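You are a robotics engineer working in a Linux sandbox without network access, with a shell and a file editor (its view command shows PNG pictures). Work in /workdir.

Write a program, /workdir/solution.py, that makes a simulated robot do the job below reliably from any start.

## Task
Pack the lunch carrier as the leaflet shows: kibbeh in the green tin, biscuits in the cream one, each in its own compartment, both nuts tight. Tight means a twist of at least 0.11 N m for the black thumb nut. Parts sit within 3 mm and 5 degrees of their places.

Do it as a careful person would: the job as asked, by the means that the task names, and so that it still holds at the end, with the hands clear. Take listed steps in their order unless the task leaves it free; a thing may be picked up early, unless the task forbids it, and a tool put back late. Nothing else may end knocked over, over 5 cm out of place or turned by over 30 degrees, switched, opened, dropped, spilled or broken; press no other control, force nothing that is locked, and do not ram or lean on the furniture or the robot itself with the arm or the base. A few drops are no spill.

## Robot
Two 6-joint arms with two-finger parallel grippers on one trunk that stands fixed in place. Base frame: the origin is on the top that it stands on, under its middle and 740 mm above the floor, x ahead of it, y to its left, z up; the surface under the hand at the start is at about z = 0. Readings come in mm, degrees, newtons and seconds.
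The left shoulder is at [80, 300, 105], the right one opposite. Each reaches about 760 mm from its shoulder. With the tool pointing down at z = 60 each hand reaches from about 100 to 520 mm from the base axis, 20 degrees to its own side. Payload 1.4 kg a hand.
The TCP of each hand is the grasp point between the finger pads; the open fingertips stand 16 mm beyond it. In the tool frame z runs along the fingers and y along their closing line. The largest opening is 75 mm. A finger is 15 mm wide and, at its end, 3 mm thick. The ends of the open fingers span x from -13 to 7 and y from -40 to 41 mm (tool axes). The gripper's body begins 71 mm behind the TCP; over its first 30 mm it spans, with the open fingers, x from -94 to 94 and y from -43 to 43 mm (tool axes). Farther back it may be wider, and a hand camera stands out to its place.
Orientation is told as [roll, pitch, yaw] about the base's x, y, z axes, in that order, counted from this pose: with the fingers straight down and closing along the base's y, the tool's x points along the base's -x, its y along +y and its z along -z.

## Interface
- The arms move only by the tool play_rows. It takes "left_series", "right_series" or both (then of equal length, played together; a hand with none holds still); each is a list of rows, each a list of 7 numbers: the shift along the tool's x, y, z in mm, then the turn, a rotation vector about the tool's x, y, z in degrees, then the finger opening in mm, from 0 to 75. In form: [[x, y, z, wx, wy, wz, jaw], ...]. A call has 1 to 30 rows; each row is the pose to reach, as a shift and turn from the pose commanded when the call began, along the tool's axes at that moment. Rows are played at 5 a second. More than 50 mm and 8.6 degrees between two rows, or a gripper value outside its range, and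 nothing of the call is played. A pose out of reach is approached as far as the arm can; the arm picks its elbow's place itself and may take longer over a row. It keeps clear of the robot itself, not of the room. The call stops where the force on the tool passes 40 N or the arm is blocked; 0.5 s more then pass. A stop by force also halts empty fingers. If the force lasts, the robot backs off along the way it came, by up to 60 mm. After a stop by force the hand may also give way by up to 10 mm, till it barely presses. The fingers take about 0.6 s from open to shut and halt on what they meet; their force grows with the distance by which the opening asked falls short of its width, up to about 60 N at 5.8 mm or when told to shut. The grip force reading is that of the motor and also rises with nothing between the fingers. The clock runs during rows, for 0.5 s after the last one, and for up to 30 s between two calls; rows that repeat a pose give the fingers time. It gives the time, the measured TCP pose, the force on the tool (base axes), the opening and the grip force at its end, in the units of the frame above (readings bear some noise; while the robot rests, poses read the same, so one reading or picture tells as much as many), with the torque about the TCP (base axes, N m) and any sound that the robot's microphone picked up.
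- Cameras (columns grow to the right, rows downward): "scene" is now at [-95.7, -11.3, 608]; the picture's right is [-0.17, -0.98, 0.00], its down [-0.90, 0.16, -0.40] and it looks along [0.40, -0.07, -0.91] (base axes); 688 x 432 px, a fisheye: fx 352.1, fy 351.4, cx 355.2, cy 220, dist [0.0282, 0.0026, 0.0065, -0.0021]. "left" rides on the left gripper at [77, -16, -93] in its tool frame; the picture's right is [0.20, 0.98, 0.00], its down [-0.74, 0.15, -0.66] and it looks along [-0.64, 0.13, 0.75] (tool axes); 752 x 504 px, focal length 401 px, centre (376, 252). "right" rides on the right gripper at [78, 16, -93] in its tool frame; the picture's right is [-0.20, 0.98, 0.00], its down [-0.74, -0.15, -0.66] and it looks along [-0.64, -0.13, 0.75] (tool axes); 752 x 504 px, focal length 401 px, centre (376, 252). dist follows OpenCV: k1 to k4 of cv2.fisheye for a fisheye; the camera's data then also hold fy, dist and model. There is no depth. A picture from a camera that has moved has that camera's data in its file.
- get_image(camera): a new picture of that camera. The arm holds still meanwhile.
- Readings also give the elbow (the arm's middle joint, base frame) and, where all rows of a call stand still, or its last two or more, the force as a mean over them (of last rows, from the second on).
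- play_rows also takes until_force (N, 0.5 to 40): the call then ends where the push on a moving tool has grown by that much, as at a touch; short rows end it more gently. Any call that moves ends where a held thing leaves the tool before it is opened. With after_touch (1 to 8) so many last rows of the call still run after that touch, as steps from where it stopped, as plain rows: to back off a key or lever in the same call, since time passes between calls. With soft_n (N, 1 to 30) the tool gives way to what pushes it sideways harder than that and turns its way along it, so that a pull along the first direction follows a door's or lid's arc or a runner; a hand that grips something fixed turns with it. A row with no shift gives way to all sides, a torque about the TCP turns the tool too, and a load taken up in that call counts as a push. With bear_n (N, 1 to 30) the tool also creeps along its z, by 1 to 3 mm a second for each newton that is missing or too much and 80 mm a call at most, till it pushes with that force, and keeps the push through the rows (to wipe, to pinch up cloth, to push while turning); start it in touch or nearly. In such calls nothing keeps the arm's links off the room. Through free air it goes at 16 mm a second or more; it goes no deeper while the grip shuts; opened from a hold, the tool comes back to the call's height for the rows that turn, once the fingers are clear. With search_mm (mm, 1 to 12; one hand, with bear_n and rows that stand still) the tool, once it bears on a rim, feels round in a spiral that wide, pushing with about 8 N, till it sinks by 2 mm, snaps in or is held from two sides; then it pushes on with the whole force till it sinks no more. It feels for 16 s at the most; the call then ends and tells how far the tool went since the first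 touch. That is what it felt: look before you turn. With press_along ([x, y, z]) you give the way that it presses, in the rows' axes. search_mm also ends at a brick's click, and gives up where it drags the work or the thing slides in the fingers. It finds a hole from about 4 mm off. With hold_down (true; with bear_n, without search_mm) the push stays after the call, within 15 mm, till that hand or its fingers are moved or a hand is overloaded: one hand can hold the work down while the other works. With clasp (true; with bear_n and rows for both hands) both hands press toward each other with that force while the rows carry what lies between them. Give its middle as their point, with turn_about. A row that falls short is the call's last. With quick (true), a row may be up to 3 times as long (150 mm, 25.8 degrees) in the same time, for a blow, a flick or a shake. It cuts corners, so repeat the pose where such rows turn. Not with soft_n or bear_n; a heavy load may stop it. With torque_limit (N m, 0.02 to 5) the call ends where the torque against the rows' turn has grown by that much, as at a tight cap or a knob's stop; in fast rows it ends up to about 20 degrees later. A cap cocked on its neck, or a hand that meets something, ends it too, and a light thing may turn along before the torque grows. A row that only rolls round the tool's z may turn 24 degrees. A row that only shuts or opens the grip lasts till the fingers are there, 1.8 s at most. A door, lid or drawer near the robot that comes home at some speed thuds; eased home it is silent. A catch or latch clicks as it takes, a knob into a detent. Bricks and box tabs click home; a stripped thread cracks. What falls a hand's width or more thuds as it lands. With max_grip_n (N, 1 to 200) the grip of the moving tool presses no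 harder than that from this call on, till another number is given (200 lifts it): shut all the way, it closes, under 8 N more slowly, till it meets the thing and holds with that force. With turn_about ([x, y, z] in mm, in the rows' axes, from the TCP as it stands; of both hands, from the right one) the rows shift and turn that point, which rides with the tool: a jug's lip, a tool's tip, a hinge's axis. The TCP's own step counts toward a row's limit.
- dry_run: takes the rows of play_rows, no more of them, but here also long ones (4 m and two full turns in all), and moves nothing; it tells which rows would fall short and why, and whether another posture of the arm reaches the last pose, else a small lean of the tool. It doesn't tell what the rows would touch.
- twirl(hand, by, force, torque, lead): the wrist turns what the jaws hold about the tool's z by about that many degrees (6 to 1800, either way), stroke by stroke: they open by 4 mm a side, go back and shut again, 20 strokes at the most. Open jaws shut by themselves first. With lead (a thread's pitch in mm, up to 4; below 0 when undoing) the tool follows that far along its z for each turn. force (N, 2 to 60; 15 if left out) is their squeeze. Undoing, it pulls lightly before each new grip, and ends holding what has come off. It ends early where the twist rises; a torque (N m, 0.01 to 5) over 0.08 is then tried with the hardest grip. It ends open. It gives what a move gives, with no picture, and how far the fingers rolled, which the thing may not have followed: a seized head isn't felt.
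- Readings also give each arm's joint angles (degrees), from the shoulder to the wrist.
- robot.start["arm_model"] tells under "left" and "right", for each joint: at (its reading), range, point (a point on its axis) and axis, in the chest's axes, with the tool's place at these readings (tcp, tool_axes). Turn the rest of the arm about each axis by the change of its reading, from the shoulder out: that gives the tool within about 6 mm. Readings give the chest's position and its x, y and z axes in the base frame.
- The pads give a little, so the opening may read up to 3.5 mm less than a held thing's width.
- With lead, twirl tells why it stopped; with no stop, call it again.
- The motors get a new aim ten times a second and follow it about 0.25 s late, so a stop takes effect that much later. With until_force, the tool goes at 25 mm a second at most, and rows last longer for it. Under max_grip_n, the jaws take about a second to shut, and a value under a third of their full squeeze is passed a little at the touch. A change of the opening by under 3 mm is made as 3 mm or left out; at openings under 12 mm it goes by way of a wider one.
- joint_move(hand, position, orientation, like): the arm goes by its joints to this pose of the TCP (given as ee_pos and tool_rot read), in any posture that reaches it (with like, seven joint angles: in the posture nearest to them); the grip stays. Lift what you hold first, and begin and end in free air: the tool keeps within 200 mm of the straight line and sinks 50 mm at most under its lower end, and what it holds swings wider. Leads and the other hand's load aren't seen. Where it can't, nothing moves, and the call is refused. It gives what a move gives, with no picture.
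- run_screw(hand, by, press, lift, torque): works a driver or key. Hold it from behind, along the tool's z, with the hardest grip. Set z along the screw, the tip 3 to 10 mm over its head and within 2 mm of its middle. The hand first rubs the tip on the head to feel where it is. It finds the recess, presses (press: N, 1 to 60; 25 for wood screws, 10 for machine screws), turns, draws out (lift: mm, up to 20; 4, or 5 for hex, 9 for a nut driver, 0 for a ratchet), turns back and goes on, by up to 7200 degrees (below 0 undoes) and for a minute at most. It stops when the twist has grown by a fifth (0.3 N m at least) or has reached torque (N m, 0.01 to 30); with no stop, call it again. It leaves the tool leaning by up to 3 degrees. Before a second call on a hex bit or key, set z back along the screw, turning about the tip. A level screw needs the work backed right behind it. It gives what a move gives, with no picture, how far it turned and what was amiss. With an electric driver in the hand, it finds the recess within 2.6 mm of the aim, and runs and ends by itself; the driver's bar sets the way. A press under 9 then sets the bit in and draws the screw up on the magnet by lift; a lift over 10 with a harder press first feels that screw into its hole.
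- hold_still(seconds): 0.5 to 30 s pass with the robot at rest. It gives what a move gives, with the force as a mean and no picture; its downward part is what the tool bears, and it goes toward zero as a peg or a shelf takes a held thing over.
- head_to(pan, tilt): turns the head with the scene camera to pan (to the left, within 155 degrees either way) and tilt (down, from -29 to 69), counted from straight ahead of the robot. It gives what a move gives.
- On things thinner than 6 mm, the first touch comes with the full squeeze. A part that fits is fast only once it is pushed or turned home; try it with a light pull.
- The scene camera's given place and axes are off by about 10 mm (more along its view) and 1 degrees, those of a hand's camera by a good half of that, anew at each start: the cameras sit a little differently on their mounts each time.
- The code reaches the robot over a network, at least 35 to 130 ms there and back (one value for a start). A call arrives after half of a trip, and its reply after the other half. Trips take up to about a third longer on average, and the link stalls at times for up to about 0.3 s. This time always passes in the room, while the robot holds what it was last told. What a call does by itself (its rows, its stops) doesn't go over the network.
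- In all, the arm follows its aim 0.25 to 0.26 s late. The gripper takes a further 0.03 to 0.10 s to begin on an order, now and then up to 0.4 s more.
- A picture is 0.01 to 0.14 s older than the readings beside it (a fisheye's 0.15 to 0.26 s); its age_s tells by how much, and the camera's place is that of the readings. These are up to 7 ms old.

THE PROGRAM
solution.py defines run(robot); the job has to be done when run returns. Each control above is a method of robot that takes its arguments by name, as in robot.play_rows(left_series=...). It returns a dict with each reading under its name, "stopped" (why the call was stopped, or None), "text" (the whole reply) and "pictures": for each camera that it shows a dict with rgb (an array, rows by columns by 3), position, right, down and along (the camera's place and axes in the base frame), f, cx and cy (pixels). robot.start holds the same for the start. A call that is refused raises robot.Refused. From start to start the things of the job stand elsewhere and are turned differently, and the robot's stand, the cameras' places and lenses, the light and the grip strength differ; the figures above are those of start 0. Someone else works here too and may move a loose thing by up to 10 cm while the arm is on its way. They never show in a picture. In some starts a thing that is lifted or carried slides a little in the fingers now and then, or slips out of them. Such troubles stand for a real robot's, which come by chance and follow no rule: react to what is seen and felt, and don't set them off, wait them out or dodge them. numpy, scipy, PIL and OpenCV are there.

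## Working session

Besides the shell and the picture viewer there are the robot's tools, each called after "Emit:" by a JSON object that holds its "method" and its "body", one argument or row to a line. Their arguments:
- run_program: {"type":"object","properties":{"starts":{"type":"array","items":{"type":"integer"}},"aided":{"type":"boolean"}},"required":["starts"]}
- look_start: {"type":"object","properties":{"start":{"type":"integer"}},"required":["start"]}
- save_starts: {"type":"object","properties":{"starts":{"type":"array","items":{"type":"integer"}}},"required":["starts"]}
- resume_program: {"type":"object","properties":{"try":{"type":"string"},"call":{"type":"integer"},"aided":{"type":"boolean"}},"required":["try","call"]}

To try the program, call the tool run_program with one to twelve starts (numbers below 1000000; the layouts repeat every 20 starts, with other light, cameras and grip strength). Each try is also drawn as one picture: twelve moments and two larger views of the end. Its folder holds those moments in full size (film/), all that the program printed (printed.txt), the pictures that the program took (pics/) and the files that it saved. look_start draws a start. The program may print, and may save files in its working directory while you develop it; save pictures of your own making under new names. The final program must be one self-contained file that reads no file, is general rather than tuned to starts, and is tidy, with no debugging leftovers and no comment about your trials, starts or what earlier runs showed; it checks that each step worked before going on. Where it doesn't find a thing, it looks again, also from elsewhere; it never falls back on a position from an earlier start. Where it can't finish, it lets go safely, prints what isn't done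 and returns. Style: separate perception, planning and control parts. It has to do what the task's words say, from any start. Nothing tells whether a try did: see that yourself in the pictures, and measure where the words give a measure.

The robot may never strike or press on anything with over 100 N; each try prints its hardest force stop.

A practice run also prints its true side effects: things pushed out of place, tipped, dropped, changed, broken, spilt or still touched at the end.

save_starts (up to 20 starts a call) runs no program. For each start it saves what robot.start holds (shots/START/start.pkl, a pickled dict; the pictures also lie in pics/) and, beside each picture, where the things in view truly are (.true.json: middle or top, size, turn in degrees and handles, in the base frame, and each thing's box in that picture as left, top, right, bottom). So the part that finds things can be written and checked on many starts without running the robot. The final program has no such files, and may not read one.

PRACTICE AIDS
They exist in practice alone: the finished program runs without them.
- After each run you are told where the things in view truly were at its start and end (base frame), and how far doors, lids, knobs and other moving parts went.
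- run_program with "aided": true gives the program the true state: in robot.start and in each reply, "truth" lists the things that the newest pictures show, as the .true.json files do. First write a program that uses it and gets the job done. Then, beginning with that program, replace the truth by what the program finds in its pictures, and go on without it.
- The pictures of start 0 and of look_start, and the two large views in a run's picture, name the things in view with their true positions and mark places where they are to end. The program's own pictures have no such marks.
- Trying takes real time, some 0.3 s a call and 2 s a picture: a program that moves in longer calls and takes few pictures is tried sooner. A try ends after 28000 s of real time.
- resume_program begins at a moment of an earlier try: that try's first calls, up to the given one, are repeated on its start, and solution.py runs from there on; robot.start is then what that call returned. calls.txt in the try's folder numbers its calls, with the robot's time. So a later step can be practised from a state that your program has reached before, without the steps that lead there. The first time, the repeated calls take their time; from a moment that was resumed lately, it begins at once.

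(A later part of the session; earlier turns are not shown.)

```bash
cd /workdir; cat src/c_vision.py src/d_survey.py
```

```text
# ======================================================================================
# Perception: pictures, and fitting shapes to their edges
# ======================================================================================

class Picture:
    """One camera picture, its pose, and the parts of the robot that stand in its view."""

    DIRECTIONS = 8

    def __init__(self, shot, pose=None, blockers=()):
        self.rgb = np.asarray(shot["rgb"], np.float32)
        self.focus = np.array([shot["f"], shot.get("fy", shot["f"])])
        self.centre = np.array([shot["cx"], shot["cy"]])
        self.distortion = shot["dist"] if shot.get("model") == "fisheye" else None
        if pose is None:
            pose = pose_of(np.array([shot["right"], shot["down"], shot["along"]]).T, shot["position"])
        self.pose = pose
        self.blockers = list(blockers)
        self.size = np.array(self.rgb.shape[1::-1])
        self.tones = cv2.GaussianBlur(np.sqrt(self.rgb * 255), (0, 0), 0.7)

    @property
    def eye(self):
        return self.pose[:3, 3]

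    def project(self, points):
        local = (points - self.eye) @ self.pose[:3, :3]
        if self.distortion is None:
            return self.centre + self.focus * local[..., :2] / np.maximum(local[..., 2:], 1.0)
        angle = np.arctan2(length(local[..., :2]), local[..., 2])
        angle = angle * np.polyval([*self.distortion[::-1], 1.0], angle ** 2)
        return self.centre + self.focus * unit(local[..., :2]) * angle[..., None]

    def contains(self, pixels, border=3):
        return np.all((pixels > border) & (pixels < self.size - 1 - border), axis=-1)

    def shows(self, points, things=()):
        """Which points lie in the picture and are hidden neither by the robot nor by these things."""
        shown = self.contains(self.project(points))
        for shape, pose, grow in ([(shape, pose, 1.0) for shape, pose in self.blockers]
                                  + [(thing.shape, thing.pose, -0.3) for thing in things]):
            back = inverse(pose)
            shown[shown] = ~shape.hides(apply(back, self.eye), apply(back, points[shown]), grow)
        return shown

    def sample(self, image, pixels):
        """An image's values at a two-dimensional array of pixel positions."""
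        return cv2.remap(image, pixels.astype(np.float32), None, cv2.INTER_LINEAR, borderMode=cv2.BORDER_REPLICATE)

    def edge_maps(self):
        """For each direction, how clearly an edge runs across it near each pixel, less the usual."""
        across, down = (cv2.Sobel(self.tones, cv2.CV_32F, *order) / 8 for order in ((1, 0), (0, 1)))
        xx, xy, yy = (cv2.GaussianBlur(product.sum(2), (0, 0), 1.0)
                      for product in (across * across, across * down, down * down))
        maps = []
        for angle in np.arange(self.DIRECTIONS) * np.pi / self.DIRECTIONS:
            cosine, sine = float(np.cos(angle)), float(np.sin(angle))
            energy = np.clip(xx * cosine ** 2 + 2 * xy * cosine * sine + yy * sine ** 2, 0, xx + yy)
            clarity = np.maximum(np.sqrt(energy) - 1.3 * np.sqrt(xx + yy - energy), 0) / (np.sqrt(energy) + 4)
            maps.append(cv2.GaussianBlur(clarity, (0, 0), 1.3) - 0.6 * cv2.blur(clarity, (21, 21)))
        return np.array(maps)

    def nearest_edges(self, pixels, normals, reach):
        """Offset along each normal to the likeliest edge within reach, and that edge's strength."""
        offsets = np.arange(-reach - 2, reach + 3)
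        line = pixels[:, None] + offsets[:, None] * normals[:, None]
        sideways = normals[:, None, ::-1] * [1, -1]
        tones = sum(self.sample(self.tones, line + step * sideways) for step in (-1.2, 0, 1.2)) / 3
        slopes = length(tones[:, 2:] - tones[:, :-2]) / 2
        before, here, after = slopes[:, :-2], slopes[:, 1:-1], slopes[:, 2:]
        strengths = np.where((here > before) & (here >= after), here, 0)
        offsets = offsets[2:-2] + 0.5 * (before - after) / np.minimum(before - 2 * here + after, -1e-6) * (strengths > 0)
        best = np.argmax(strengths / (strengths + 8) * np.exp(-1.2 * (offsets / reach) ** 2), 1)
        return offsets[np.arange(len(best)), best], strengths[np.arange(len(best)), best]


class Outline:
    """The edge points of some things that a picture should show."""

    def __init__(self, picture, things, others=()):
        found = []
        for number, thing in enumerate(things):
            points, stretches, outer = thing.shape.edges_seen_from(apply(inverse(thing.pose), picture.eye))
            found.append((apply(thing.pose, points), stretches @ thing.pose[:3, :3].T, outer,
                          np.full(len(points), number)))
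        points, stretches, outer, owners = (np.concatenate(column) for column in zip(*found))
        shown = picture.shows(points, [*things, *others])
        self.points, self.outer, self.owners = points[shown], outer[shown], owners[shown]
        self.pixels = picture.project(self.points)
        runs = picture.project(self.points + stretches[shown]) - self.pixels
        self.normals = unit(runs)[:, ::-1] * [1, -1]
        self.weights = np.minimum(length(runs) / 8, 1) * np.where(self.outer, 1.0, 0.6)


def lever(arm):
    """How a shift and turn about a point moves something at an offset from that point."""
    matrix = np.eye(6)
    matrix[:3, 3:] = np.radians(np.cross(np.eye(3), arm).T)
    return matrix


def nudged(pose, step):
    """A pose after a shift and a turn about its own origin, both along the base's axes."""
    return pose_of(rotation(step[3:]) @ pose[:3, :3], pose[:3, 3] + step[:3])


def nudge_between(first, second):
    return np.concatenate([second[:3, 3] - first[:3, 3], rotation_vector(second[:3, :3] @ first[:3, :3].T)])


def doubt_of(sizes, axes=np.eye(3)):
    """Covariance of a pose from the standard deviations of its shifts and turns along some axes."""
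    frame = np.kron(np.eye(2), axes)
    return frame @ np.diag(np.square(sizes)) @ frame.T


def search(picture, things, doubt, others=()):
    """Moves a rigid group, within the doubt about its first member, to where the edges fit best."""
    starts = [thing.pose for thing in things]
    origin = starts[0][:3, 3]
    radius = things[0].shape.radius
    distance = length(origin - picture.eye)
    step = 2.5 * distance / picture.focus[0]
    view = np.roll(np.linalg.svd((origin - picture.eye)[None])[2], -1, 0).T
    spread = np.linalg.cholesky(view.T @ doubt[:3, :3] @ view)
    strides = [step, step, step * distance / radius] / np.diag(spread)
    grid = np.array(list(itertools.product(*[np.arange(-(2.7 // s), 2.7 // s + 1) * s for s in strides])))
    grid = grid[length(grid) < 2.8]
    shifts = (grid @ spread.T @ view.T).astype(np.float32)
    turn_step = min(np.degrees(step / radius), 15.0)
    turn_count = min(2.5 * np.sqrt(doubt[5, 5]), 180) // turn_step
    best_score, best_poses = -np.inf, starts
    for angle in np.arange(-turn_count, turn_count + 1) * turn_step:
        for thing, start in zip(things, starts):
            thing.pose = turned_about(start, origin, [0, 0, angle])
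        outline = Outline(picture, things, others)
        if outline.weights.sum() < 3:
            continue
        picks = np.searchsorted(np.cumsum(outline.weights), np.linspace(0.01, 0.99, 120) * outline.weights.sum())
        bins = np.round(np.arctan2(*outline.normals[picks].T[::-1]) * picture.DIRECTIONS / np.pi).astype(int)
        pixels = picture.project(outline.points[picks] + shifts[:, None]).round().astype(int).clip(0, picture.size - 1)
        scores = picture.edge_maps[bins % picture.DIRECTIONS, pixels[..., 1], pixels[..., 0]].mean(1)
        scores -= 0.004 * (length(grid) ** 2 + angle ** 2 / doubt[5, 5])
        if scores.max() > best_score:
            best_score = scores.max()
            best_poses = [shift(*shifts[scores.argmax()]) @ thing.pose for thing in things]
    for thing, pose in zip(things, best_poses):
        thing.pose = pose


@dataclass
class Fit:
    """How well fitted things match a picture, and what the picture tells about their poses."""
    match: np.ndarray
    evidence: np.ndarray
    information: np.ndarray
    doubt: np.ndarray

    @property
    def overall(self):
        return float(self.match @ self.evidence / max(self.evidence.sum(), 1e-6))


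def refine(picture, things, expected, doubt, others=(), reaches=(5, 4, 3, 2, 2)):
    """Adjusts the things' poses to nearby edges, weighed against the expected poses and their doubt."""
    count = len(things)
    stiffness = np.linalg.inv(doubt)
    result = Fit(np.zeros(count), np.zeros(count), np.zeros_like(doubt), doubt)
    for reach in reaches:
        outline = Outline(picture, things, others)
        if len(outline.points) < 8:
            break
        offsets, strengths = picture.nearest_edges(outline.pixels, outline.normals, reach)
        pulls = np.stack([((picture.project(outline.points + 0.1 * axis) - outline.pixels) * outline.normals).sum(1)
                          for axis in np.eye(3)], 1) / 0.1
        arms = outline.points - np.array([thing.pose[:3, 3] for thing in things])[outline.owners]
        slopes = np.zeros((len(pulls), count, 6))
        slopes[np.arange(len(pulls)), outline.owners] = np.hstack([pulls, np.radians(np.cross(arms, pulls))])
        slopes = slopes.reshape(len(pulls), -1)
        strayed = np.concatenate([nudge_between(pose, thing.pose) for pose, thing in zip(expected, things)])
        clear = np.clip(strengths / 2.5 - 0.4, 0, 1)
        step = np.zeros(6 * count)
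        for _ in range(5):
            weights = outline.weights * clear / (1 + ((offsets - slopes @ step) / (0.3 * reach)) ** 2) / 0.6 ** 2
            information = slopes.T @ (slopes * weights[:, None])
            step = np.linalg.solve(information + stiffness, slopes.T @ (weights * offsets) - stiffness @ strayed)
        for thing, part in zip(things, step.reshape(-1, 6)):
            thing.pose = nudged(thing.pose, part)
        agreed = clear * np.exp(-0.5 * ((offsets - slopes @ step) / 0.9) ** 2)
        evidence = np.bincount(outline.owners, outline.weights, count)
        match = np.bincount(outline.owners, outline.weights * agreed, count) / np.maximum(evidence, 1e-6)
        result = Fit(match, evidence, information, np.linalg.inv(information + stiffness))
    return result


def fit(picture, things, doubt, play=None, others=()):
    """Fits a group whose first member has this doubt, and whose others each have some play on it."""
    expected = [thing.pose for thing in things]
    search(picture, things, doubt, others)
    levers = np.vstack([lever(pose[:3, 3] - expected[0][:3, 3]) for pose in expected])
    joint = levers @ doubt @ levers.T
    for number, loose in enumerate(play or (), 1):
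        joint[6 * number:6 * number + 6, 6 * number:6 * number + 6] += loose
    return refine(picture, things, expected, joint, others)


# ======================================================================================
# Perception: finding things on the table
# ======================================================================================

def tint_of(colours):
    logs = np.log(colours + 4)
    return np.stack([logs[..., 1], logs[..., 0] - logs[..., 1], logs[..., 1] - logs[..., 2]], -1)


def wood_among(tints):
    """The wood's tint in one picture's light."""
    warm = (tints[:, 1] > 0.08) & (tints[:, 1] < 0.35) & (tints[:, 2] > 0.2)
    return np.median(tints[warm], 0).astype(np.float32) if warm.sum() > 50 else np.float32([4.9, 0.19, 0.36])


def likeness(kind, colours, wood):
    return np.exp(-0.5 * length((tint_of(colours) - wood - kind.tint) / kind.leeway) ** 2)


def disc(radius):
    cells = np.arange(-int(radius / Overhead.CELL), int(radius / Overhead.CELL) + 1) * Overhead.CELL
    return (np.hypot(*np.meshgrid(cells, cells)) <= radius).astype(np.uint8)


class Overhead:
    """A picture redrawn as a map of the table: rows run along x, columns along y."""

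    CELL = 3.0
    PLACES = np.stack(np.meshgrid(np.arange(-130, 640, CELL), np.arange(-690, 690, CELL), indexing="ij"), -1)

    def __init__(self, picture):
        self.picture = picture
        self.seen = self.shown(12)
        self.seen &= length(self.points(0) - picture.eye) < 4.0 * picture.eye[2]
        tints = tint_of(self.colours(0))
        self.wood = wood_among(tints[self.seen])
        self.tints = cv2.blur(tints - self.wood, (2, 2))
        bleached = np.clip(self.tints[..., :1], 0, 0.6) * [0.15, -0.12, -0.12]
        self.wooden = self.seen & np.all(np.abs(self.tints - bleached) < [0.75, 0.14, 0.15], -1)

    def points(self, height):
        return np.dstack([self.PLACES, np.full(self.PLACES.shape[:2], height)])

    def shown(self, height, things=()):
        return self.picture.shows(self.points(height).reshape(-1, 3), things).reshape(self.PLACES.shape[:2])

    def colours(self, height):
        return self.picture.sample(self.picture.rgb, self.picture.project(self.points(height)))

    def mean_over(self, values, kernel):
        """The mean of the values that are in view, under a kernel around each cell."""
        kernel = kernel.astype(np.float32)
        total, area = (cv2.filter2D((layer * self.seen).astype(np.float32), -1, kernel) for layer in (values, 1.0))
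        return total / np.maximum(area, 0.4 * kernel.sum())

    def candidates(self, kind):
        """Places where the kind's colour stands out amid wood, the clearest first."""
        colours = self.colours(kind.patch[0, 2] + 4)
        alike = likeness(kind, colours, self.wood)
        if kind.small:
            ground = cv2.medianBlur(colours.astype(np.uint8), 27).astype(np.float32)
            alike *= 1 - np.exp(-0.5 * length((tint_of(colours) - tint_of(ground)) / [0.15, 0.08, 0.07]) ** 2)
        inner, outer = kind.spot
        ring = disc(outer + 12)
        ring -= np.pad(disc(outer), (len(ring) - len(disc(outer))) // 2)
        scores = self.mean_over(alike, disc(inner)) - self.mean_over(alike, ring)
        scores *= np.clip(self.mean_over(self.wooden, ring) / 0.55, 0, 1) ** 2 * self.seen
        peaks = (scores > 0.1) & (scores >= cv2.dilate(scores, disc(outer)))
        order = np.argsort(-scores[peaks])
        return list(zip(self.PLACES[peaks][order], scores[peaks][order]))

    def boards(self):
        """Where the wood is the paler one of the boards."""
        paleness = cv2.GaussianBlur(self.tints @ np.float32([0.15, -1, -0.5]), (0, 0), 1.5)
        values = paleness[self.wooden & (self.PLACES[..., 0] > 100)]
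        split = values.mean()
        for _ in range(8):
            split = (np.median(values[values < split]) + np.median(values[values >= split])) / 2
        return paleness > split


def has_its_colour(picture, thing):
    points = apply(thing.pose, thing.kind.patch)
    points = points[picture.shows(points)]
    if len(points) == 0:
        return True
    colour = np.median(picture.sample(picture.rgb, picture.project(points)[None])[0], 0)
    return likeness(thing.kind, colour, wood_among(tint_of(picture.rgb[::6, ::6].reshape(-1, 3)))) > 0.002


def share_in_view(picture, thing, others=()):
    return picture.shows(apply(thing.pose, thing.shape.cloud[::4]), others).mean()


def resting(kind, middle, tilt=0.0, yaw=0.0, ground=4.0):
    """A thing of this kind that lies with its middle above a point."""
    thing = Thing(kind, pose_of(about_z(yaw) @ about_y(tilt)))
    thing.pose = shift(middle[0] - thing.middle[0], middle[1] - thing.middle[1], ground - thing.bottom) @ thing.pose
    return thing


def level(thing):
    """Takes a thing that seems all but upright as upright."""
    if tilt_of(thing.pose) < (8 if thing.kind.small else 2):
        thing.pose = upright(thing.middle - about_z(yaw_of(thing.pose)) @ thing.shape.middle, yaw_of(thing.pose))


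def fit_either_way(picture, thing, doubt, others):
    """Fits one thing; a tin, whose dividers look the same after a quarter turn, is also tried so."""
    result = fit(picture, [thing], doubt, others=others)
    if thing.shape is GREEN_TIN.shape:
        twin = Thing(thing.kind, thing.pose @ upright((0, 0, 0), 90))
        rival = refine(picture, [twin], [twin.pose], doubt, others)
        if rival.overall > result.overall:
            thing.pose, result = twin.pose, rival
    return result


def identify(picture, kind, middle, spread, tilts=(0,), ground=(4.0, 4.0), others=()):
    """The best fit of a kind near a place, among the ways in which it may lie, and its match."""
    found = []
    for tilt in tilts:
        thing = resting(kind, middle, tilt, ground=ground[0])
        yaw = 72.0 if tilt == 90 else 1.0 if kind.round else 36.0
        doubt = doubt_of([spread, spread, ground[1], 2, 2, yaw])
        result = fit_either_way(picture, thing, doubt, others)
        thing.doubt = result.doubt
        found.append((result.overall - 0.06 * (tilt > 0) if result.evidence[0] > 3 else 0.0, thing))
    return max(found, key=lambda pair: pair[0])


@dataclass(eq=False)
class Seat:
    """A part's place in the frame's axes, the height at which it begins to go in, and who sits there."""
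    kind: Kind
    pose: np.ndarray
    entry: float
    thing: Thing = None


class Carrier:
    """The frame with the parts that have been put on it."""

    PLAY = {KIBBEH: (2, 2, 1, 2, 2, 1), BISCUIT: (2, 2, 1, 2, 2, 1), HANDLE: (0.4, 0.4, 0.5, 4, 0.3, 0.3),
            NUT: (0.3, 0.3, 2, 1, 1, 1), LID: (0.5, 0.5, 0.3, 0.3, 0.3, 1)}
    TIN_PLAY = (0.5, 0.5, 0.2, 0.15, 0.15, 0.4)

    def __init__(self, frame):
        self.frame = frame
        quarters = list(itertools.product((23, -23), (23, -23)))
        self.seats = [Seat(GREEN_TIN, shift(z=8), 90), *[Seat(KIBBEH, shift(x, y, 12), 48) for x, y in quarters],
                      Seat(CREAM_TIN, shift(z=48), 90), *[Seat(BISCUIT, shift(x, y, 52), 88) for x, y in quarters],
                      Seat(LID, shift(z=82), 88), Seat(HANDLE, shift(z=LID_TOP), POST_TOP),
                      *[Seat(NUT, shift(end * POST_X, 0, THREAD_START), POST_TOP) for end in ENDS]]

    @property
    def things(self):
        return [self.frame] + [seat.thing for seat in self.seats if seat.thing]

    def free_seats(self, kind):
        return [seat for seat in self.seats if seat.kind is kind and not seat.thing]

    def arrange(self):
        for seat in self.seats:
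            if seat.thing:
                seat.thing.pose = self.frame.pose @ seat.pose

    def loosen(self, spread=3.0):
        """Forgets the fine measurements, which hold only for the posture in which they were taken."""
        self.frame.pose = upright(self.frame.pose[:3, 3] * [1, 1, 0], yaw_of(self.frame.pose))
        self.frame.doubt = doubt_of([spread, spread, 1.5, 0.5, 0.5, spread / 2])
        self.arrange()

    def measure(self, picture, others=(), unsure=None):
        """Fits the whole stack, and tells whether it is there; the part in the unsure seat may be well off."""
        self.arrange()
        before = self.frame.pose
        seats = [seat for seat in self.seats if seat.thing]
        play = [doubt_of((3, 3, 3, 2, 2, 1) if seat is unsure else self.PLAY.get(seat.kind, self.TIN_PLAY),
                         self.frame.pose[:3, :3]) for seat in seats]
        result = fit(picture, self.things, self.frame.doubt + STEP_DOUBT, play, others)
        if result.overall < 0.35:
            self.frame.pose = before
            self.arrange()
            return False
        self.frame.doubt = result.doubt[:6, :6]
        return True

    def local(self, pose):
        return inverse(self.frame.pose) @ pose

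    def accept(self, seat):
        """Whether the part that was just measured in a seat sits well; if not, the seat is free again."""
        local = self.local(seat.thing.pose)
        error = local[:3, 3] - seat.pose[:3, 3]
        food = seat.kind in (KIBBEH, BISCUIT)
        if length(error[:2]) > (9 if food else 3) or error[2] > (4 if food else 2.5):
            seat.thing = None
        elif food:
            seat.pose = shift(*error[:2]) @ seat.pose
        return seat.thing is not None


STEP_DOUBT = doubt_of([0.5, 0.5, 0.5, 0.2, 0.2, 0.2])
TRIP_DOUBT = doubt_of([4, 4, 2, 1.5, 1.5, 1.5])


class Scene:
    """What is known to be on the table."""

    def __init__(self):
        self.loose = []
        self.held = None
        self.carrier = None
        self.mistakes = []
        self.overhead = None
        self.clutter = np.zeros((0, 3))

    @property
    def things(self):
        return self.loose + ([self.held] if self.held else []) + (self.carrier.things if self.carrier else [])

    def loose_ones(self, kind):
        return [thing for thing in self.loose if thing.kind is kind]

    def lacking(self, kind):
        return kind.count - sum(thing.kind is kind for thing in self.things)

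    def near(self, place, radius, without=None):
        return [thing for thing in self.things if thing is not without
                and length(thing.middle[:2] - place[:2]) < radius + thing.shape.radius]

    def taken(self, place, margin):
        """Whether a known thing stands at this place."""
        column = np.array([(*place[:2], z) for z in (8, 14, 20, 30, 50)])
        return any(thing.shape.distance(apply(inverse(thing.pose), column)).min() < margin
                   for thing in self.near(place, margin))

    def discover(self, picture, kinds=KINDS, overhead=None):
        """Adds the things that a picture shows, of the kinds of which some are not accounted for."""
        close = picture.distortion is None
        for kind in kinds:
            if self.lacking(kind) <= 0:
                continue
            overhead = overhead or Overhead(picture)
            found = []
            for place, score in overhead.candidates(kind)[:kind.count + 4]:
                if self.taken(place, 6):
                    continue
                match, thing = identify(picture, kind, place, 4 if close else 5, others=self.near(place, 120))
                errors = sum(other is kind and length(where - thing.middle) < 25 for other, where in self.mistakes)
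                if match > 0.45 and has_its_colour(picture, thing) and share_in_view(picture, thing) > 0.6:
                    found.append((score * match ** 2 * 0.3 ** errors, thing))
            for merit, thing in sorted(found, key=lambda pair: -pair[0]):
                if merit > 0.06 and self.lacking(kind) > 0 and not self.taken(thing.middle, 8):
                    self.add(thing)

    def add(self, thing):
        if thing.kind is FRAME:
            self.carrier = Carrier(thing)
            self.carrier.loosen()
        else:
            self.loose.append(thing)

    def take(self, thing):
        self.loose.remove(thing)
        self.held = thing

    def follow_held(self, picture, tool):
        """Measures the held thing, which may have slid or turned between the pads; False if it is not there."""
        held = self.held
        arm = lever(held.pose[:3, 3] - tool[:3, 3])
        result = fit(picture, [held], arm @ doubt_of([2, 0.7, 2, 1.5, 4, 1.5], tool[:3, :3]) @ arm.T)
        return result.overall > 0.4 and has_its_colour(picture, held)

    def follow(self, picture, thing, slack=TRIP_DOUBT):
        """Measures a loose thing anew; False, and nothing changed, if it is not where it was."""
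        before = thing.pose
        others = self.near(thing.middle, 100, thing)
        if slack is TRIP_DOUBT:
            result = fit_either_way(picture, thing, thing.doubt + slack, others)
        else:
            result = fit(picture, [thing], thing.doubt + slack, others=others)
        if result.overall < 0.42 or not has_its_colour(picture, thing):
            thing.pose = before
            return False
        thing.doubt = result.doubt
        level(thing)
        return True

    def examine(self, picture, thing):
        """Measures a loose thing from close by, and finds out how it lies."""
        if len(thing.kind.tilts) == 1:
            return self.follow(picture, thing)
        ground = (thing.bottom, np.sqrt(thing.doubt[2, 2] + 4))
        match, found = identify(picture, thing.kind, thing.middle, 5, thing.kind.tilts, ground,
                                self.near(thing.middle, 100, thing))
        if match < 0.42 or not has_its_colour(picture, found):
            return False
        thing.pose, thing.doubt = found.pose, found.doubt
        level(thing)
        return True

    def update(self, picture, target):
        """Brings the target and its neighbours up to date; False if the target is not there."""
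        there = self.examine(picture, target)
        if not there:
            self.mistakes.append((target.kind, target.middle))
            self.loose.remove(target)
        for thing in self.near(target.middle, 70, target):
            if (thing in self.loose and share_in_view(picture, thing, self.near(thing.middle, 100, thing)) > 0.9
                    and not self.follow(picture, thing)):
                self.loose.remove(thing)
        self.discover(picture)
        return there

    def map_clutter(self, overhead):
        """Whatever is neither wood nor a known thing stands in the way; the white leaflet leans back."""
        self.overhead = overhead
        other = (overhead.shown(0, self.things) & overhead.seen & ~overhead.wooden).astype(np.uint8)
        other = cv2.morphologyEx(cv2.morphologyEx(other, cv2.MORPH_CLOSE, disc(4)), cv2.MORPH_OPEN, disc(24))
        ahead = (overhead.PLACES[..., 0] > 400) & (np.abs(overhead.PLACES[..., 1]) < 480)
        white = other & ahead & (overhead.tints[..., 0] > 0.25) & (overhead.tints[..., 2] < -0.2)
        count, labels, stats, _ = cv2.connectedComponentsWithStats(white.astype(np.uint8))
        heights = 55.0 * other
        if count > 1:
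            leaflet = np.maximum.accumulate(labels == 1 + stats[1:, cv2.CC_STAT_AREA].argmax(), axis=0)
            heights = np.where(leaflet, 1.9 * overhead.CELL * np.cumsum(leaflet, axis=0), heights)
        points = np.dstack([overhead.PLACES, heights])[::2, ::4].reshape(-1, 3)
        self.clutter = points[points[:, 2] > 0]

    def obstacles(self, without=None):
        return np.concatenate([self.clutter, FIXTURES] + [apply(thing.pose, thing.shape.cloud) for thing in self.things
                                                          if thing is not without and thing is not self.held])

    def free_spots(self, radius, without=None):
        """Points, well apart, on the table or on a board, that have level bare wood all round."""
        overhead = self.overhead
        places = overhead.PLACES
        bare = overhead.wooden.copy()
        if without is not None:
            bare |= length(places - without.middle[:2]) < without.shape.radius + 15
        on_board = overhead.mean_over(overhead.boards(), disc(radius + 8))
        free = (overhead.mean_over(bare, disc(radius + 8)) > 0.93) & (np.abs(on_board - 0.5) > 0.38)
        vacant = np.ones(bare.shape, np.uint8)
        cells = np.round((self.obstacles(without)[:, :2] - places[0, 0]) / overhead.CELL).astype(int)
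        vacant[tuple(cells.clip(0, np.array(bare.shape) - 1).T)] = 0
        room = cv2.distanceTransform(vacant, cv2.DIST_L2, 5) * overhead.CELL
        free &= overhead.seen & (room > radius + 12) & (places[..., 0] > 80)
        spots = []
        for cell in np.argwhere(free)[np.argsort(-room[free])][::3]:
            place = places[tuple(cell)]
            if all(length(place - spot[:2]) > 45 for spot in spots):
                spots.append(np.array([*place, BOARD_HEIGHT * (on_board[tuple(cell)] > 0.5)]))
        return spots
```

```bash
cd /workdir; cat src/e_calibration.py src/f_planning.py
```

```text
# ======================================================================================
# Perception: finding the robot's own errors
# ======================================================================================

class FingerOutline:
    """The edges of the two fingers, in the axes of the hand camera as it was designed."""

    OUTER = [((5.72, 23.89, -52.58), (5.84, 10.03, -19.77)), ((5.63, 8.32, -16.61), (5.45, 4.27, 5.8)),
             ((4.42, 1.7, 14.77), (4.42, 0.7, 14.77))]
    INNER = [((1.36, 0.1, 13.74), (-5.55, 0.14, 13.77)), ((-14, -0.02, 4.9), (-53.37, 2.56, -38.7))]
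    radius = 60.0

    def __init__(self, side, gap):
        rows = []
        for line, end in itertools.product(self.OUTER + (self.INNER if gap > 50 else []), ENDS):
            start, stop = apply(inverse(nominal_camera_mount(side)), (np.array(line) + [0, gap / 2, 0]) * [1, end, 1])
            count = int(np.ceil(length(stop - start) / 2))
            rows += [(start + (index + 0.5) / count * (stop - start), (stop - start) / count) for index in range(count)]
        self.points, self.stretches = np.array(rows).transpose(1, 0, 2)
        self.middle = self.points.mean(0)

    def edges_seen_from(self, eye):
        return self.points - self.middle, self.stretches, np.ones(len(self.points), bool)

    def hides(self, eye, points, grow):
        return np.zeros(len(points), bool)


@dataclass
class Shot:
    """A hand camera's picture with the readings beside it."""
    data: dict
    reading: np.ndarray
    gap: float


class Calibration:
    """One arm's errors: the zeros of its joints, the place of its stand and the seat of its camera."""

    SIZES = np.array([0.5, 0.5, 0.5, 1.5, 1.5, 3.0, 4.0, 4.0, 4.0])
    MOUNT_DOUBT = doubt_of([4, 4, 8, 0.4, 0.4, 0.4])

    def __init__(self, side):
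        self.side = side
        self.kinematics = Kinematics(side)
        self.errors = np.zeros(len(self.SIZES))
        self.mount = nominal_camera_mount(side)
        self.home = None

    def pose_at(self, joints):
        """Where the tool truly is when the joints read this."""
        return shift(*self.errors[6:]) @ self.kinematics.forward(joints + self.errors[:6])

    def joints_for(self, pose):
        joints = self.kinematics.solve(shift(*-self.errors[6:]) @ pose)
        return None if joints is None else joints - self.errors[:6]

    def true_pose(self, reading):
        return self.pose_at(self.kinematics.solve(reading))

    def picture(self, shot):
        tool = self.true_pose(shot.reading)
        data = dict(shot.data, cx=shot.data["cx"] - 0.5, cy=shot.data["cy"] - 0.5)
        return Picture(data, tool @ self.mount, [(finger_shape(round(shot.gap)), tool)])

    def fit_mount(self, shots):
        """Finds the camera's seat from where it sees the fingers."""
        views = []
        for shot in shots:
            picture = self.picture(shot)
            picture.pose, picture.blockers = np.eye(4), []
            outline = FingerOutline(self.side, shot.gap)
            views.append((picture, Thing(types.SimpleNamespace(shape=outline), shift(*outline.middle))))
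        guesses = []
        for picture, fingers in views[:5]:
            arm = lever(fingers.shape.middle)
            fit(picture, [fingers], arm @ self.MOUNT_DOUBT @ arm.T)
            guesses.append(untwist(fingers.pose @ shift(*-fingers.shape.middle)))
        error = np.median(guesses, 0)
        for reach in (4, 3, 2):
            stiffness, pull = np.linalg.inv(self.MOUNT_DOUBT), np.zeros(6)
            for picture, fingers in views:
                fingers.pose = twist(error) @ shift(*fingers.shape.middle)
                arm = lever(fingers.shape.middle)
                doubt = arm @ self.MOUNT_DOUBT @ arm.T
                result = refine(picture, [fingers], [fingers.pose], doubt, reaches=(reach, reach))
                information = arm.T @ result.information @ arm * result.overall ** 2
                stiffness = stiffness + information
                pull += information @ untwist(fingers.pose @ shift(*-fingers.shape.middle))
            error = np.linalg.solve(stiffness, pull)
        self.mount = nominal_camera_mount(self.side) @ inverse(twist(error))


class Adjustment:
    """Finds the joint errors with which all sightings of the large things agree best."""

    WOBBLE = doubt_of([0.5, 0.5, 0.5, 0.25, 0.25, 0.25])

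    def __init__(self, calibrations):
        self.calibrations = calibrations
        self.sightings = []
        self.anchors = {}

    def observe(self, calibration, shot, things):
        """Fits the things that a shot shows well and solves anew; tells how many were seen."""
        picture = calibration.picture(shot)
        known = sum(sighting[0] is calibration for sighting in self.sightings)
        spread, lean = (14, 3) if known < 2 else (7, 1.5)
        before = len(self.sightings)
        for thing in things:
            if length(thing.middle - picture.eye) > 420 or share_in_view(picture, thing) < 0.7:
                continue
            seen = Thing(thing.kind, thing.pose)
            result = fit(picture, [seen], doubt_of([spread, spread, 6, lean + 1, lean + 1, 1 if thing.kind.round else 4]),
                         others=[other for other in things if other is not thing])
            if result.overall > 0.55 and has_its_colour(picture, seen):
                arm = lever(seen.pose[:3, 3] - picture.eye)
                doubt = 4 * result.doubt + arm @ self.WOBBLE @ arm.T + doubt_of([0] * 5 + [90 * thing.kind.round])
                self.sightings.append((calibration, calibration.kinematics.solve(shot.reading), thing,
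                                       inverse(picture.pose) @ seen.pose, np.linalg.inv(np.linalg.cholesky(doubt))))
                self.anchors.setdefault(thing, thing.pose)
        if len(self.sightings) > before:
            self.solve()
        return len(self.sightings) - before

    def solve(self):
        things = list(self.anchors)
        split = len(Calibration.SIZES) * len(self.calibrations)
        sizes = np.concatenate([Calibration.SIZES for _ in self.calibrations]
                               + [(20, 20, 0.2, 0.1, 0.1, 5) if thing.kind is FRAME else (20, 20, 6, 3, 3, 5)
                                  for thing in things])

        def residuals(values):
            for calibration, errors in zip(self.calibrations, values[:split].reshape(len(self.calibrations), -1)):
                calibration.errors = errors
            for thing, step in zip(things, values[split:].reshape(-1, 6)):
                thing.pose = nudged(self.anchors[thing], step)
            return np.concatenate([values / sizes] + [
                (calibration.pose_at(calibration.home) - calibration.kinematics.forward(calibration.home))[:3, 3] / 2.5
                for calibration in self.calibrations] + [
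                scale @ nudge_between(calibration.pose_at(joints) @ calibration.mount @ seen, thing.pose)
                for calibration, joints, thing, seen, scale in self.sightings])

        start = np.concatenate([calibration.errors for calibration in self.calibrations]
                               + [nudge_between(self.anchors[thing], thing.pose) for thing in things])
        residuals(least_squares(residuals, start, loss="soft_l1", f_scale=2.0, x_scale=sizes, max_nfev=15).x)
        for thing in things:
            thing.doubt = doubt_of([1.5, 1.5, 1.5, 0.5, 0.5, 0.5])


def head_correction(picture, things):
    """How the head camera truly sits, from where it sees things whose places are known."""
    copies = [Thing(thing.kind, thing.pose) for thing in things]
    arm = lever(copies[0].pose[:3, 3] - picture.eye)
    doubt = arm @ doubt_of([7, 7, 12, 0.8, 0.8, 0.8], picture.pose[:3, :3]) @ arm.T
    fit(picture, copies, doubt, [doubt_of([1, 1, 1, 0.3, 0.3, 0.5])] * (len(copies) - 1))
    return inverse(picture.pose) @ things[0].pose @ inverse(copies[0].pose) @ picture.pose


# ======================================================================================
# Planning
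# ======================================================================================

@dataclass
class Handling:
    """How the fingers take a kind of thing.

    holds are the places for the pads, as x, y and the tool's yaw in the thing's axes; tip_height is that
    of the fingertips above its underside; gaps are the least and the most that the fingers read on it;
    blindness is the cost of seating it with only one post in view.
    """
    holds: tuple
    tip_height: float
    leans: tuple
    gaps: tuple
    opening: int
    release: int
    soft: bool = False
    blindness: float = 0.0


ON_AXIS = ((0, 0, 0),)
TIN_HANDLING = Handling(((0, -20, 90), (-20, 0, 0)), 6.5, (-12, 0, 12, 24, 34), (0.8, 5), 20, 16, blindness=2.0)
FOOD_HANDLING = Handling(ON_AXIS, 7, (-20, 0, 12, 24, 34), (29, 36), 46, 40, soft=True)
HANDLING = {GREEN_TIN: TIN_HANDLING, CREAM_TIN: TIN_HANDLING, KIBBEH: FOOD_HANDLING, BISCUIT: FOOD_HANDLING,
            LID: Handling(ON_AXIS, 13, (0, 12, 24, 34), (17, 25), 44, 34, blindness=0.7),
            HANDLE: Handling(ON_AXIS, 34, (0, 12, 24, 34, 44), (12, 18), 38, 30),
            NUT: Handling(ON_AXIS, 6, (-30, -15, 0, 15, 25, 35), (22, 28), 42, 36)}
TIPPING_LEANS = (-38, -30, -15, 0, 15, 30, 38)
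PARKED = np.array([-35.0, -30, 75, 80, 90, 0])
HOVER = 9.0
STROKE_STEP = 8.0


def grasp_at(point, yaw, lean, depth=5.0):
    """The tool's pose with a point between the pads, this far beyond the TCP."""
    turn = tool_turn(yaw, lean)
    return pose_of(turn, point - depth * turn[:, 2])


@functools.lru_cache(maxsize=None)
def standing_grasps(kind):
    """The tool's poses on a thing that stands, in the thing's axes."""
    handling = HANDLING[kind]
    poses = [grasp_at(np.array([x, y, 0.0]), yaw, lean) for x, y, yaw in handling.holds for lean in handling.leans]
    return [shift(z=handling.tip_height - finger_shape(0).lowest(pose)) @ pose for pose in poses]


def lying_grasps(thing):
    """The tool's poses, in the thing's axes, that let it be tipped upright about the fingers' closing line."""
    yaws = bearing(thing.pose[:3, 2]) + np.arange(0, 360, 30 if tilt_of(thing.pose) > 150 else 180)
    waist = apply(thing.pose, [0, 0, 13.3])
    poses = [grasp_at(waist, yaw, lean, 9.0) for yaw in yaws for lean in TIPPING_LEANS]
    return [inverse(thing.pose) @ shift(z=max(thing.bottom + 3 - finger_shape(0).lowest(pose), 0)) @ pose
            for pose in poses]


def way_to(thing, grasp):
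    """The tool's poses for taking a thing: where it looks at it, where it hovers and where it grips."""
    gripping = thing.pose @ grasp
    hovering = shift(z=thing.top + 8 - finger_shape(0).lowest(gripping)) @ gripping
    return [hovering @ shift(z=-35), hovering, gripping]


def way_into(frame, seat, goal, hold):
    """The tool's poses for seating a part: where it arrives, where it hovers and where it lets go."""
    rise = seat.entry + HOVER - seat.pose[2, 3]
    return [frame.pose @ shift(z=height) @ goal @ inverse(hold) for height in (rise + 7, rise, 0)]


def segment_distance(point, start, end):
    share = np.clip((point - start) @ (end - start) / length(end - start) ** 2, 0, 1)
    return length(point - start - share * (end - start))


class Room:
    """Judges the poses of one arm by its joints' limits and by what stands in the way."""

    BULGES = (((-22, 0, -61), 114), ((85, 0, -119), 62))
    LIFTED = np.array([0.0, -12, 85, 80, 90, 0])
    LIFTS = (0.0, 0.1, 0.22, 0.4, 0.65, 1.0)

    def __init__(self, calibration, obstacles):
        self.calibration = calibration
        self.kinematics = calibration.kinematics
        self.obstacles = obstacles

    def strain(self, poses):
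        """A cost that grows toward the joints' limits and with the tool's lean."""
        margin = np.inf
        for pose in poses:
            margin = min(margin, self.kinematics.margin(self.calibration.joints_for(pose)))
            if margin < 2:
                return np.inf
        return 12 / margin + ((180 - tilt_of(poses[-1])) / 30) ** 2

    def clearance(self, joints, gap, load=None):
        """How far the hand, and its load as shape and pose in the hand, keep from everything."""
        pose = self.calibration.pose_at(joints)
        points = self.obstacles[np.all(np.abs(self.obstacles[:, :2] - pose[:2, 3]) < 230, 1)]
        shoulder, elbow = self.kinematics.joint_places(joints)[:2]
        distances = [HAND.clearance(pose, points), HAND.lowest(pose), finger_shape(gap).clearance(pose, points) + 6]
        for middle, radius in self.BULGES:
            middle = apply(self.kinematics.forward(joints), middle)
            distances.append(2 - radius + min(segment_distance(middle, shoulder, elbow),
                                              segment_distance(middle, shoulder * [1, 1, 0], shoulder) - 6.5))
        if load:
            distances.append(load[0].clearance(pose @ load[1], points))
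        return min(distances)

    def crowding(self, poses, gap, least=7.0):
        """A cost that grows as the hand comes near to things."""
        nearest = least + 18
        for pose in poses[::-1]:
            nearest = min(nearest, self.clearance(self.calibration.joints_for(pose), gap))
            if nearest < least:
                return np.inf
        return 12 / (nearest - least + 4) - 12 / 22

    def cheapest(self, options, gap):
        """The least cost, and its label, among options that each hold an extra cost, poses and a label."""
        best = (np.inf, None)
        for cost, poses, label in sorted(((extra + self.strain(poses), poses, label) for extra, poses, label in options),
                                         key=lambda option: option[0]):
            if cost >= best[0]:
                break
            best = min(best, (cost + self.crowding(poses, gap), label), key=lambda pair: pair[0])
        return best

    def route(self, start, goal, gap, load=None):
        """Postures that lead from one to another, lifted no more than is needed to keep clear; or None."""
        floor = 45.0 if load else 68.0

        def state(joints):
            pose = self.calibration.pose_at(joints)
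            lowest = min([finger_shape(gap).lowest(pose)] + ([load[0].lowest(pose @ load[1])] if load else []))
            return pose[:3, 3], np.array([self.clearance(joints, gap, load), lowest])

        ends = [(place, np.minimum(spare - 1.5, (7, floor))) for place, spare in (state(start), state(goal))]

        @functools.lru_cache(maxsize=None)
        def clear(first, second):
            first, second = np.array(first), np.array(second)
            for share in np.linspace(0, 1, 2 + int(np.abs((second - first) * [1, 1, 1, 0.6, 0.5, 0.35]).max() / 2)):
                place, spare = state(first + share * (second - first))
                needed = np.min([(20, floor)] + [least + 0.2 * length((place - end)[:2]) for end, least in ends], 0)
                if np.any(spare < needed):
                    return False
            return True

        def lifted(joints, share):
            return joints + share * (self.LIFTED - joints) * [0, 1, 1, 1, 1, 0]

        for leaving, arriving in sorted(itertools.product(self.LIFTS, self.LIFTS), key=lambda pair: sum(pair) + max(pair)):
            postures = [start, lifted(start, leaving), lifted(goal, arriving), goal]
            if all(clear(tuple(postures[leg]), tuple(postures[leg + 1])) for leg in (0, 2, 1)):
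                return postures
        return None

    def viewpoints(self, point, distances, floor):
        """Postures, with the fingertips above a height, from which the hand camera sees a point."""
        found = []
        azimuth = bearing(point - self.kinematics.base)
        for turn, lean, distance in itertools.product((0, -35, 35, -70, 70, -100, 100), (10, -10, -25, 25, 40), distances):
            pose = pose_of(tool_turn(azimuth + turn, lean))
            camera = pose @ self.calibration.mount
            pose = shift(*(point - apply(camera, distance * unit(np.array([0, -0.17, 1]))))) @ pose
            joints = self.calibration.joints_for(pose)
            if (self.kinematics.margin(joints) > 5 and finger_shape(75).lowest(pose) > floor
                    and self.clearance(joints, 75) >= 30):
                found.append(joints)
        return found


@dataclass
class Pick:
    cost: float
    side: str
    thing: Thing
    grasp: np.ndarray


@dataclass
class Threading:
    """The arm that turns a nut, its grasp, and the nut's yaws through one stroke."""
    cost: float
    side: str
    grasp: np.ndarray
    yaws: np.ndarray


class Planner:
    """Chooses arms, grasps and places from what is known of the scene."""

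    def __init__(self, scene, calibrations):
        self.scene = scene
        self.calibrations = calibrations

    def room(self, side, without=None):
        return Room(self.calibrations[side], self.scene.obstacles(without))

    def tour(self, side, start):
        """Postures, as unlike as may be, from which a hand camera sees the frame and the nearest large things."""
        room = self.room(side)
        others = sorted((thing for thing in self.scene.loose if not thing.kind.small),
                        key=lambda thing: length(thing.middle - room.kinematics.base))
        chosen = []
        for thing, count in zip([self.scene.carrier.frame, *others], (4, 2, 2)):
            views = room.viewpoints(thing.middle, (230, 290), 95)
            for _ in range(min(count, len(views))):
                chosen.append(max(views, key=lambda view: min((length((view - other) * [1, 2, 1, 1, 1, 0.6])
                                                               for other in chosen), default=0)))
        ordered = [start]
        while chosen:
            ordered.append(chosen.pop(int(np.argmin([np.abs(view - ordered[-1]).max() for view in chosen]))))
        return ordered[1:]

    def viewpoint(self, point, distances, joints):
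        """The arm and the posture with which a point is seen best, or None."""
        found = [(self.room(side).strain([self.calibrations[side].pose_at(view)]) + np.abs(view - joints[side]).max() / 200,
                  side, view) for side in SIDES for view in self.room(side).viewpoints(point, distances, 70)[:12]]
        return min(found, key=lambda option: option[0])[1:] if found else None

    def picks(self, thing, without=None, joints=None):
        """For each arm and way of holding, the best pick of a thing; joints are the arms' present ones."""
        found = {}
        gap = HANDLING[thing.kind].opening
        grasps = standing_grasps(thing.kind) if thing.standing else lying_grasps(thing)
        turns = [upright((0, 0, 0), turn) for turn in (thing.kind.turns if thing.standing else (0,))]
        for side in SIDES:
            room = self.room(side, without or thing)
            for number, grasp in enumerate(grasps):
                options = [(self.detour(side, joints, way[1]), way, turn @ grasp)
                           for turn in turns for way in [way_to(thing, turn @ grasp)]
                           if finger_shape(gap).lowest(way[-1]) > thing.bottom + 2]
                cost, chosen = room.cheapest(options, gap)
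                if chosen is not None:
                    found[side, number] = Pick(cost, side, thing, chosen)
        return found

    def detour(self, side, joints, pose):
        goal = self.calibrations[side].joints_for(pose) if joints else None
        return 0.0 if goal is None else min(np.abs(goal - joints[side]).max() / 100, 0.5)

    def seating(self, side, kind, hold):
        """The cost of seating a part that is held so, with the seat and the part's pose in the frame's axes."""
        carrier = self.scene.carrier
        options = []
        for seat, turn in itertools.product(carrier.free_seats(kind), kind.turns):
            goal = seat.pose @ upright((0, 0, 0), turn)
            way = way_into(carrier.frame, seat, goal, hold)
            across = abs(wrap(yaw_of(goal @ inverse(hold)), 180)) > 45
            if tilt_of(way[-1]) > 130:
                options.append((0.0 if across else HANDLING[kind].blindness, way, (seat, goal)))
        return self.room(side).cheapest(options, HANDLING[kind].release)

    def seatings(self, kind):
        return {(side, number): self.seating(side, kind, inverse(grasp))[0]
                for side in SIDES for number, grasp in enumerate(standing_grasps(kind))}

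    def direct_picks(self, thing, seatings, without=None, joints=None):
        """The picks of a standing thing from which it can be seated, with the cost of both."""
        return [Pick(pick.cost + seatings[key], pick.side, thing, pick.grasp)
                for key, pick in self.picks(thing, without, joints).items() if seatings[key] < np.inf]

    def next_pick(self, things, joints):
        """The best pick among things of one kind: one that leads to a seat, else one that leads nearer to it."""
        seatings = self.seatings(things[0].kind)
        picks = [pick for thing in things if thing.standing for pick in self.direct_picks(thing, seatings, None, joints)]
        if picks:
            return min(picks, key=lambda pick: pick.cost)
        picks = [pick for thing in things for pick in self.picks(thing, None, joints).values()]
        for pick in sorted(picks, key=lambda pick: pick.cost + self.least_tilt(pick) / 10):
            if self.stopover(pick.side, pick.thing, inverse(pick.grasp), seatings) is not None:
                return pick
        return None

    @staticmethod
    def least_tilt(pick):
        """How nearly upright a thing can be set down from a pick."""
        return 0.0 if pick.thing.standing else min(tilt_of(pose_of(tool_turn(0, lean)) @ inverse(pick.grasp))
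                                                   for lean in TIPPING_LEANS)

    def stopover(self, side, thing, hold, seatings=None):
        """The pose in which to set a held thing down on the table, so that it can be seated or righted from there."""
        kind = thing.kind
        seatings = seatings or self.seatings(kind)
        room = self.room(side, thing)
        reach = length(kind.shape.corners[:, :2]).max()
        found = []
        for spot in self.scene.free_spots(reach + 12 if kind.small else reach - 15, thing):
            options = {}
            for pose in self.poses_on(spot, thing, hold):
                tilt = tilt_of(pose)
                rest = 0 if tilt < 24 else 90 if abs(tilt - 90) < 22 else None
                if rest is not None and kind.shape.clearance(pose, room.obstacles) > 10:
                    yaw = bearing(pose[:3, 2]) if rest else 0.0 if kind.round else yaw_of(pose)
                    way = [shift(z=45) @ pose @ inverse(hold), pose @ inverse(hold)]
                    options.setdefault((rest, round(yaw)), []).append((abs(tilt - rest) / 20 + rest / 20, way, pose))
            for (rest, yaw), ways in options.items():
                cost, pose = room.cheapest(ways, HANDLING[kind].opening)
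                if pose is not None:
                    found.append((cost + length(spot[:2] - self.scene.carrier.frame.middle[:2]) / 100, pose,
                                  resting(kind, spot, rest, yaw, spot[2])))
        best, chosen = np.inf, None
        for cost, pose, rested in sorted(found, key=lambda option: option[0]):
            if cost + 3 > best:
                break
            onward = (self.direct_picks(rested, seatings, thing) if rested.standing else
                      [pick for pick in self.picks(rested, thing).values() if self.least_tilt(pick) < 24])
            cost += min([pick.cost for pick in onward], default=np.inf)
            if cost < best:
                best, chosen = cost, pose
        return chosen

    @staticmethod
    def poses_on(spot, thing, hold):
        """The poses that a held thing can be given just above a spot: upright, or as the tool's lean allows."""
        yaws = range(0, 360, 30)
        turns = [about_z(yaw) for yaw in yaws]
        if len(thing.kind.tilts) > 1 and not thing.standing:
            turns = [tool_turn(yaw, lean) @ hold[:3, :3] for yaw in yaws for lean in TIPPING_LEANS]
        for turn in turns:
            middle = turn @ thing.shape.middle
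            yield pose_of(turn, spot + [-middle[0], -middle[1], 1 - thing.shape.lowest(pose_of(turn))])

    def threading(self, nut):
        """The best way to turn a nut that is on its post, or None."""
        found = []
        for side, grasp in itertools.product(SIDES, standing_grasps(NUT)):
            room = self.room(side, nut)
            yaws = bearing(nut.middle - room.kinematics.base) + np.arange(120, -121, -STROKE_STEP)
            costs = []
            for yaw in yaws:
                way = [upright([*nut.pose[:2, 3], z], yaw) @ grasp for z in (THREAD_START + 26, LID_TOP + 6)]
                cost = room.strain(way)
                costs.append(cost if cost == np.inf else cost + room.crowding(way, HANDLING[NUT].release))
            off_centre = length(apply(grasp, -Kinematics.WRIST_TO_TCP)[:2])
            for count in (16, 11, 6):
                found += [Threading(max(costs[first:first + count]) + 20 / count + off_centre / 30, side, grasp,
                                    yaws[first:first + count]) for first in range(len(yaws) - count + 1)]
        best = min(found, key=lambda threading: threading.cost)
        return best if best.cost < np.inf else None
```

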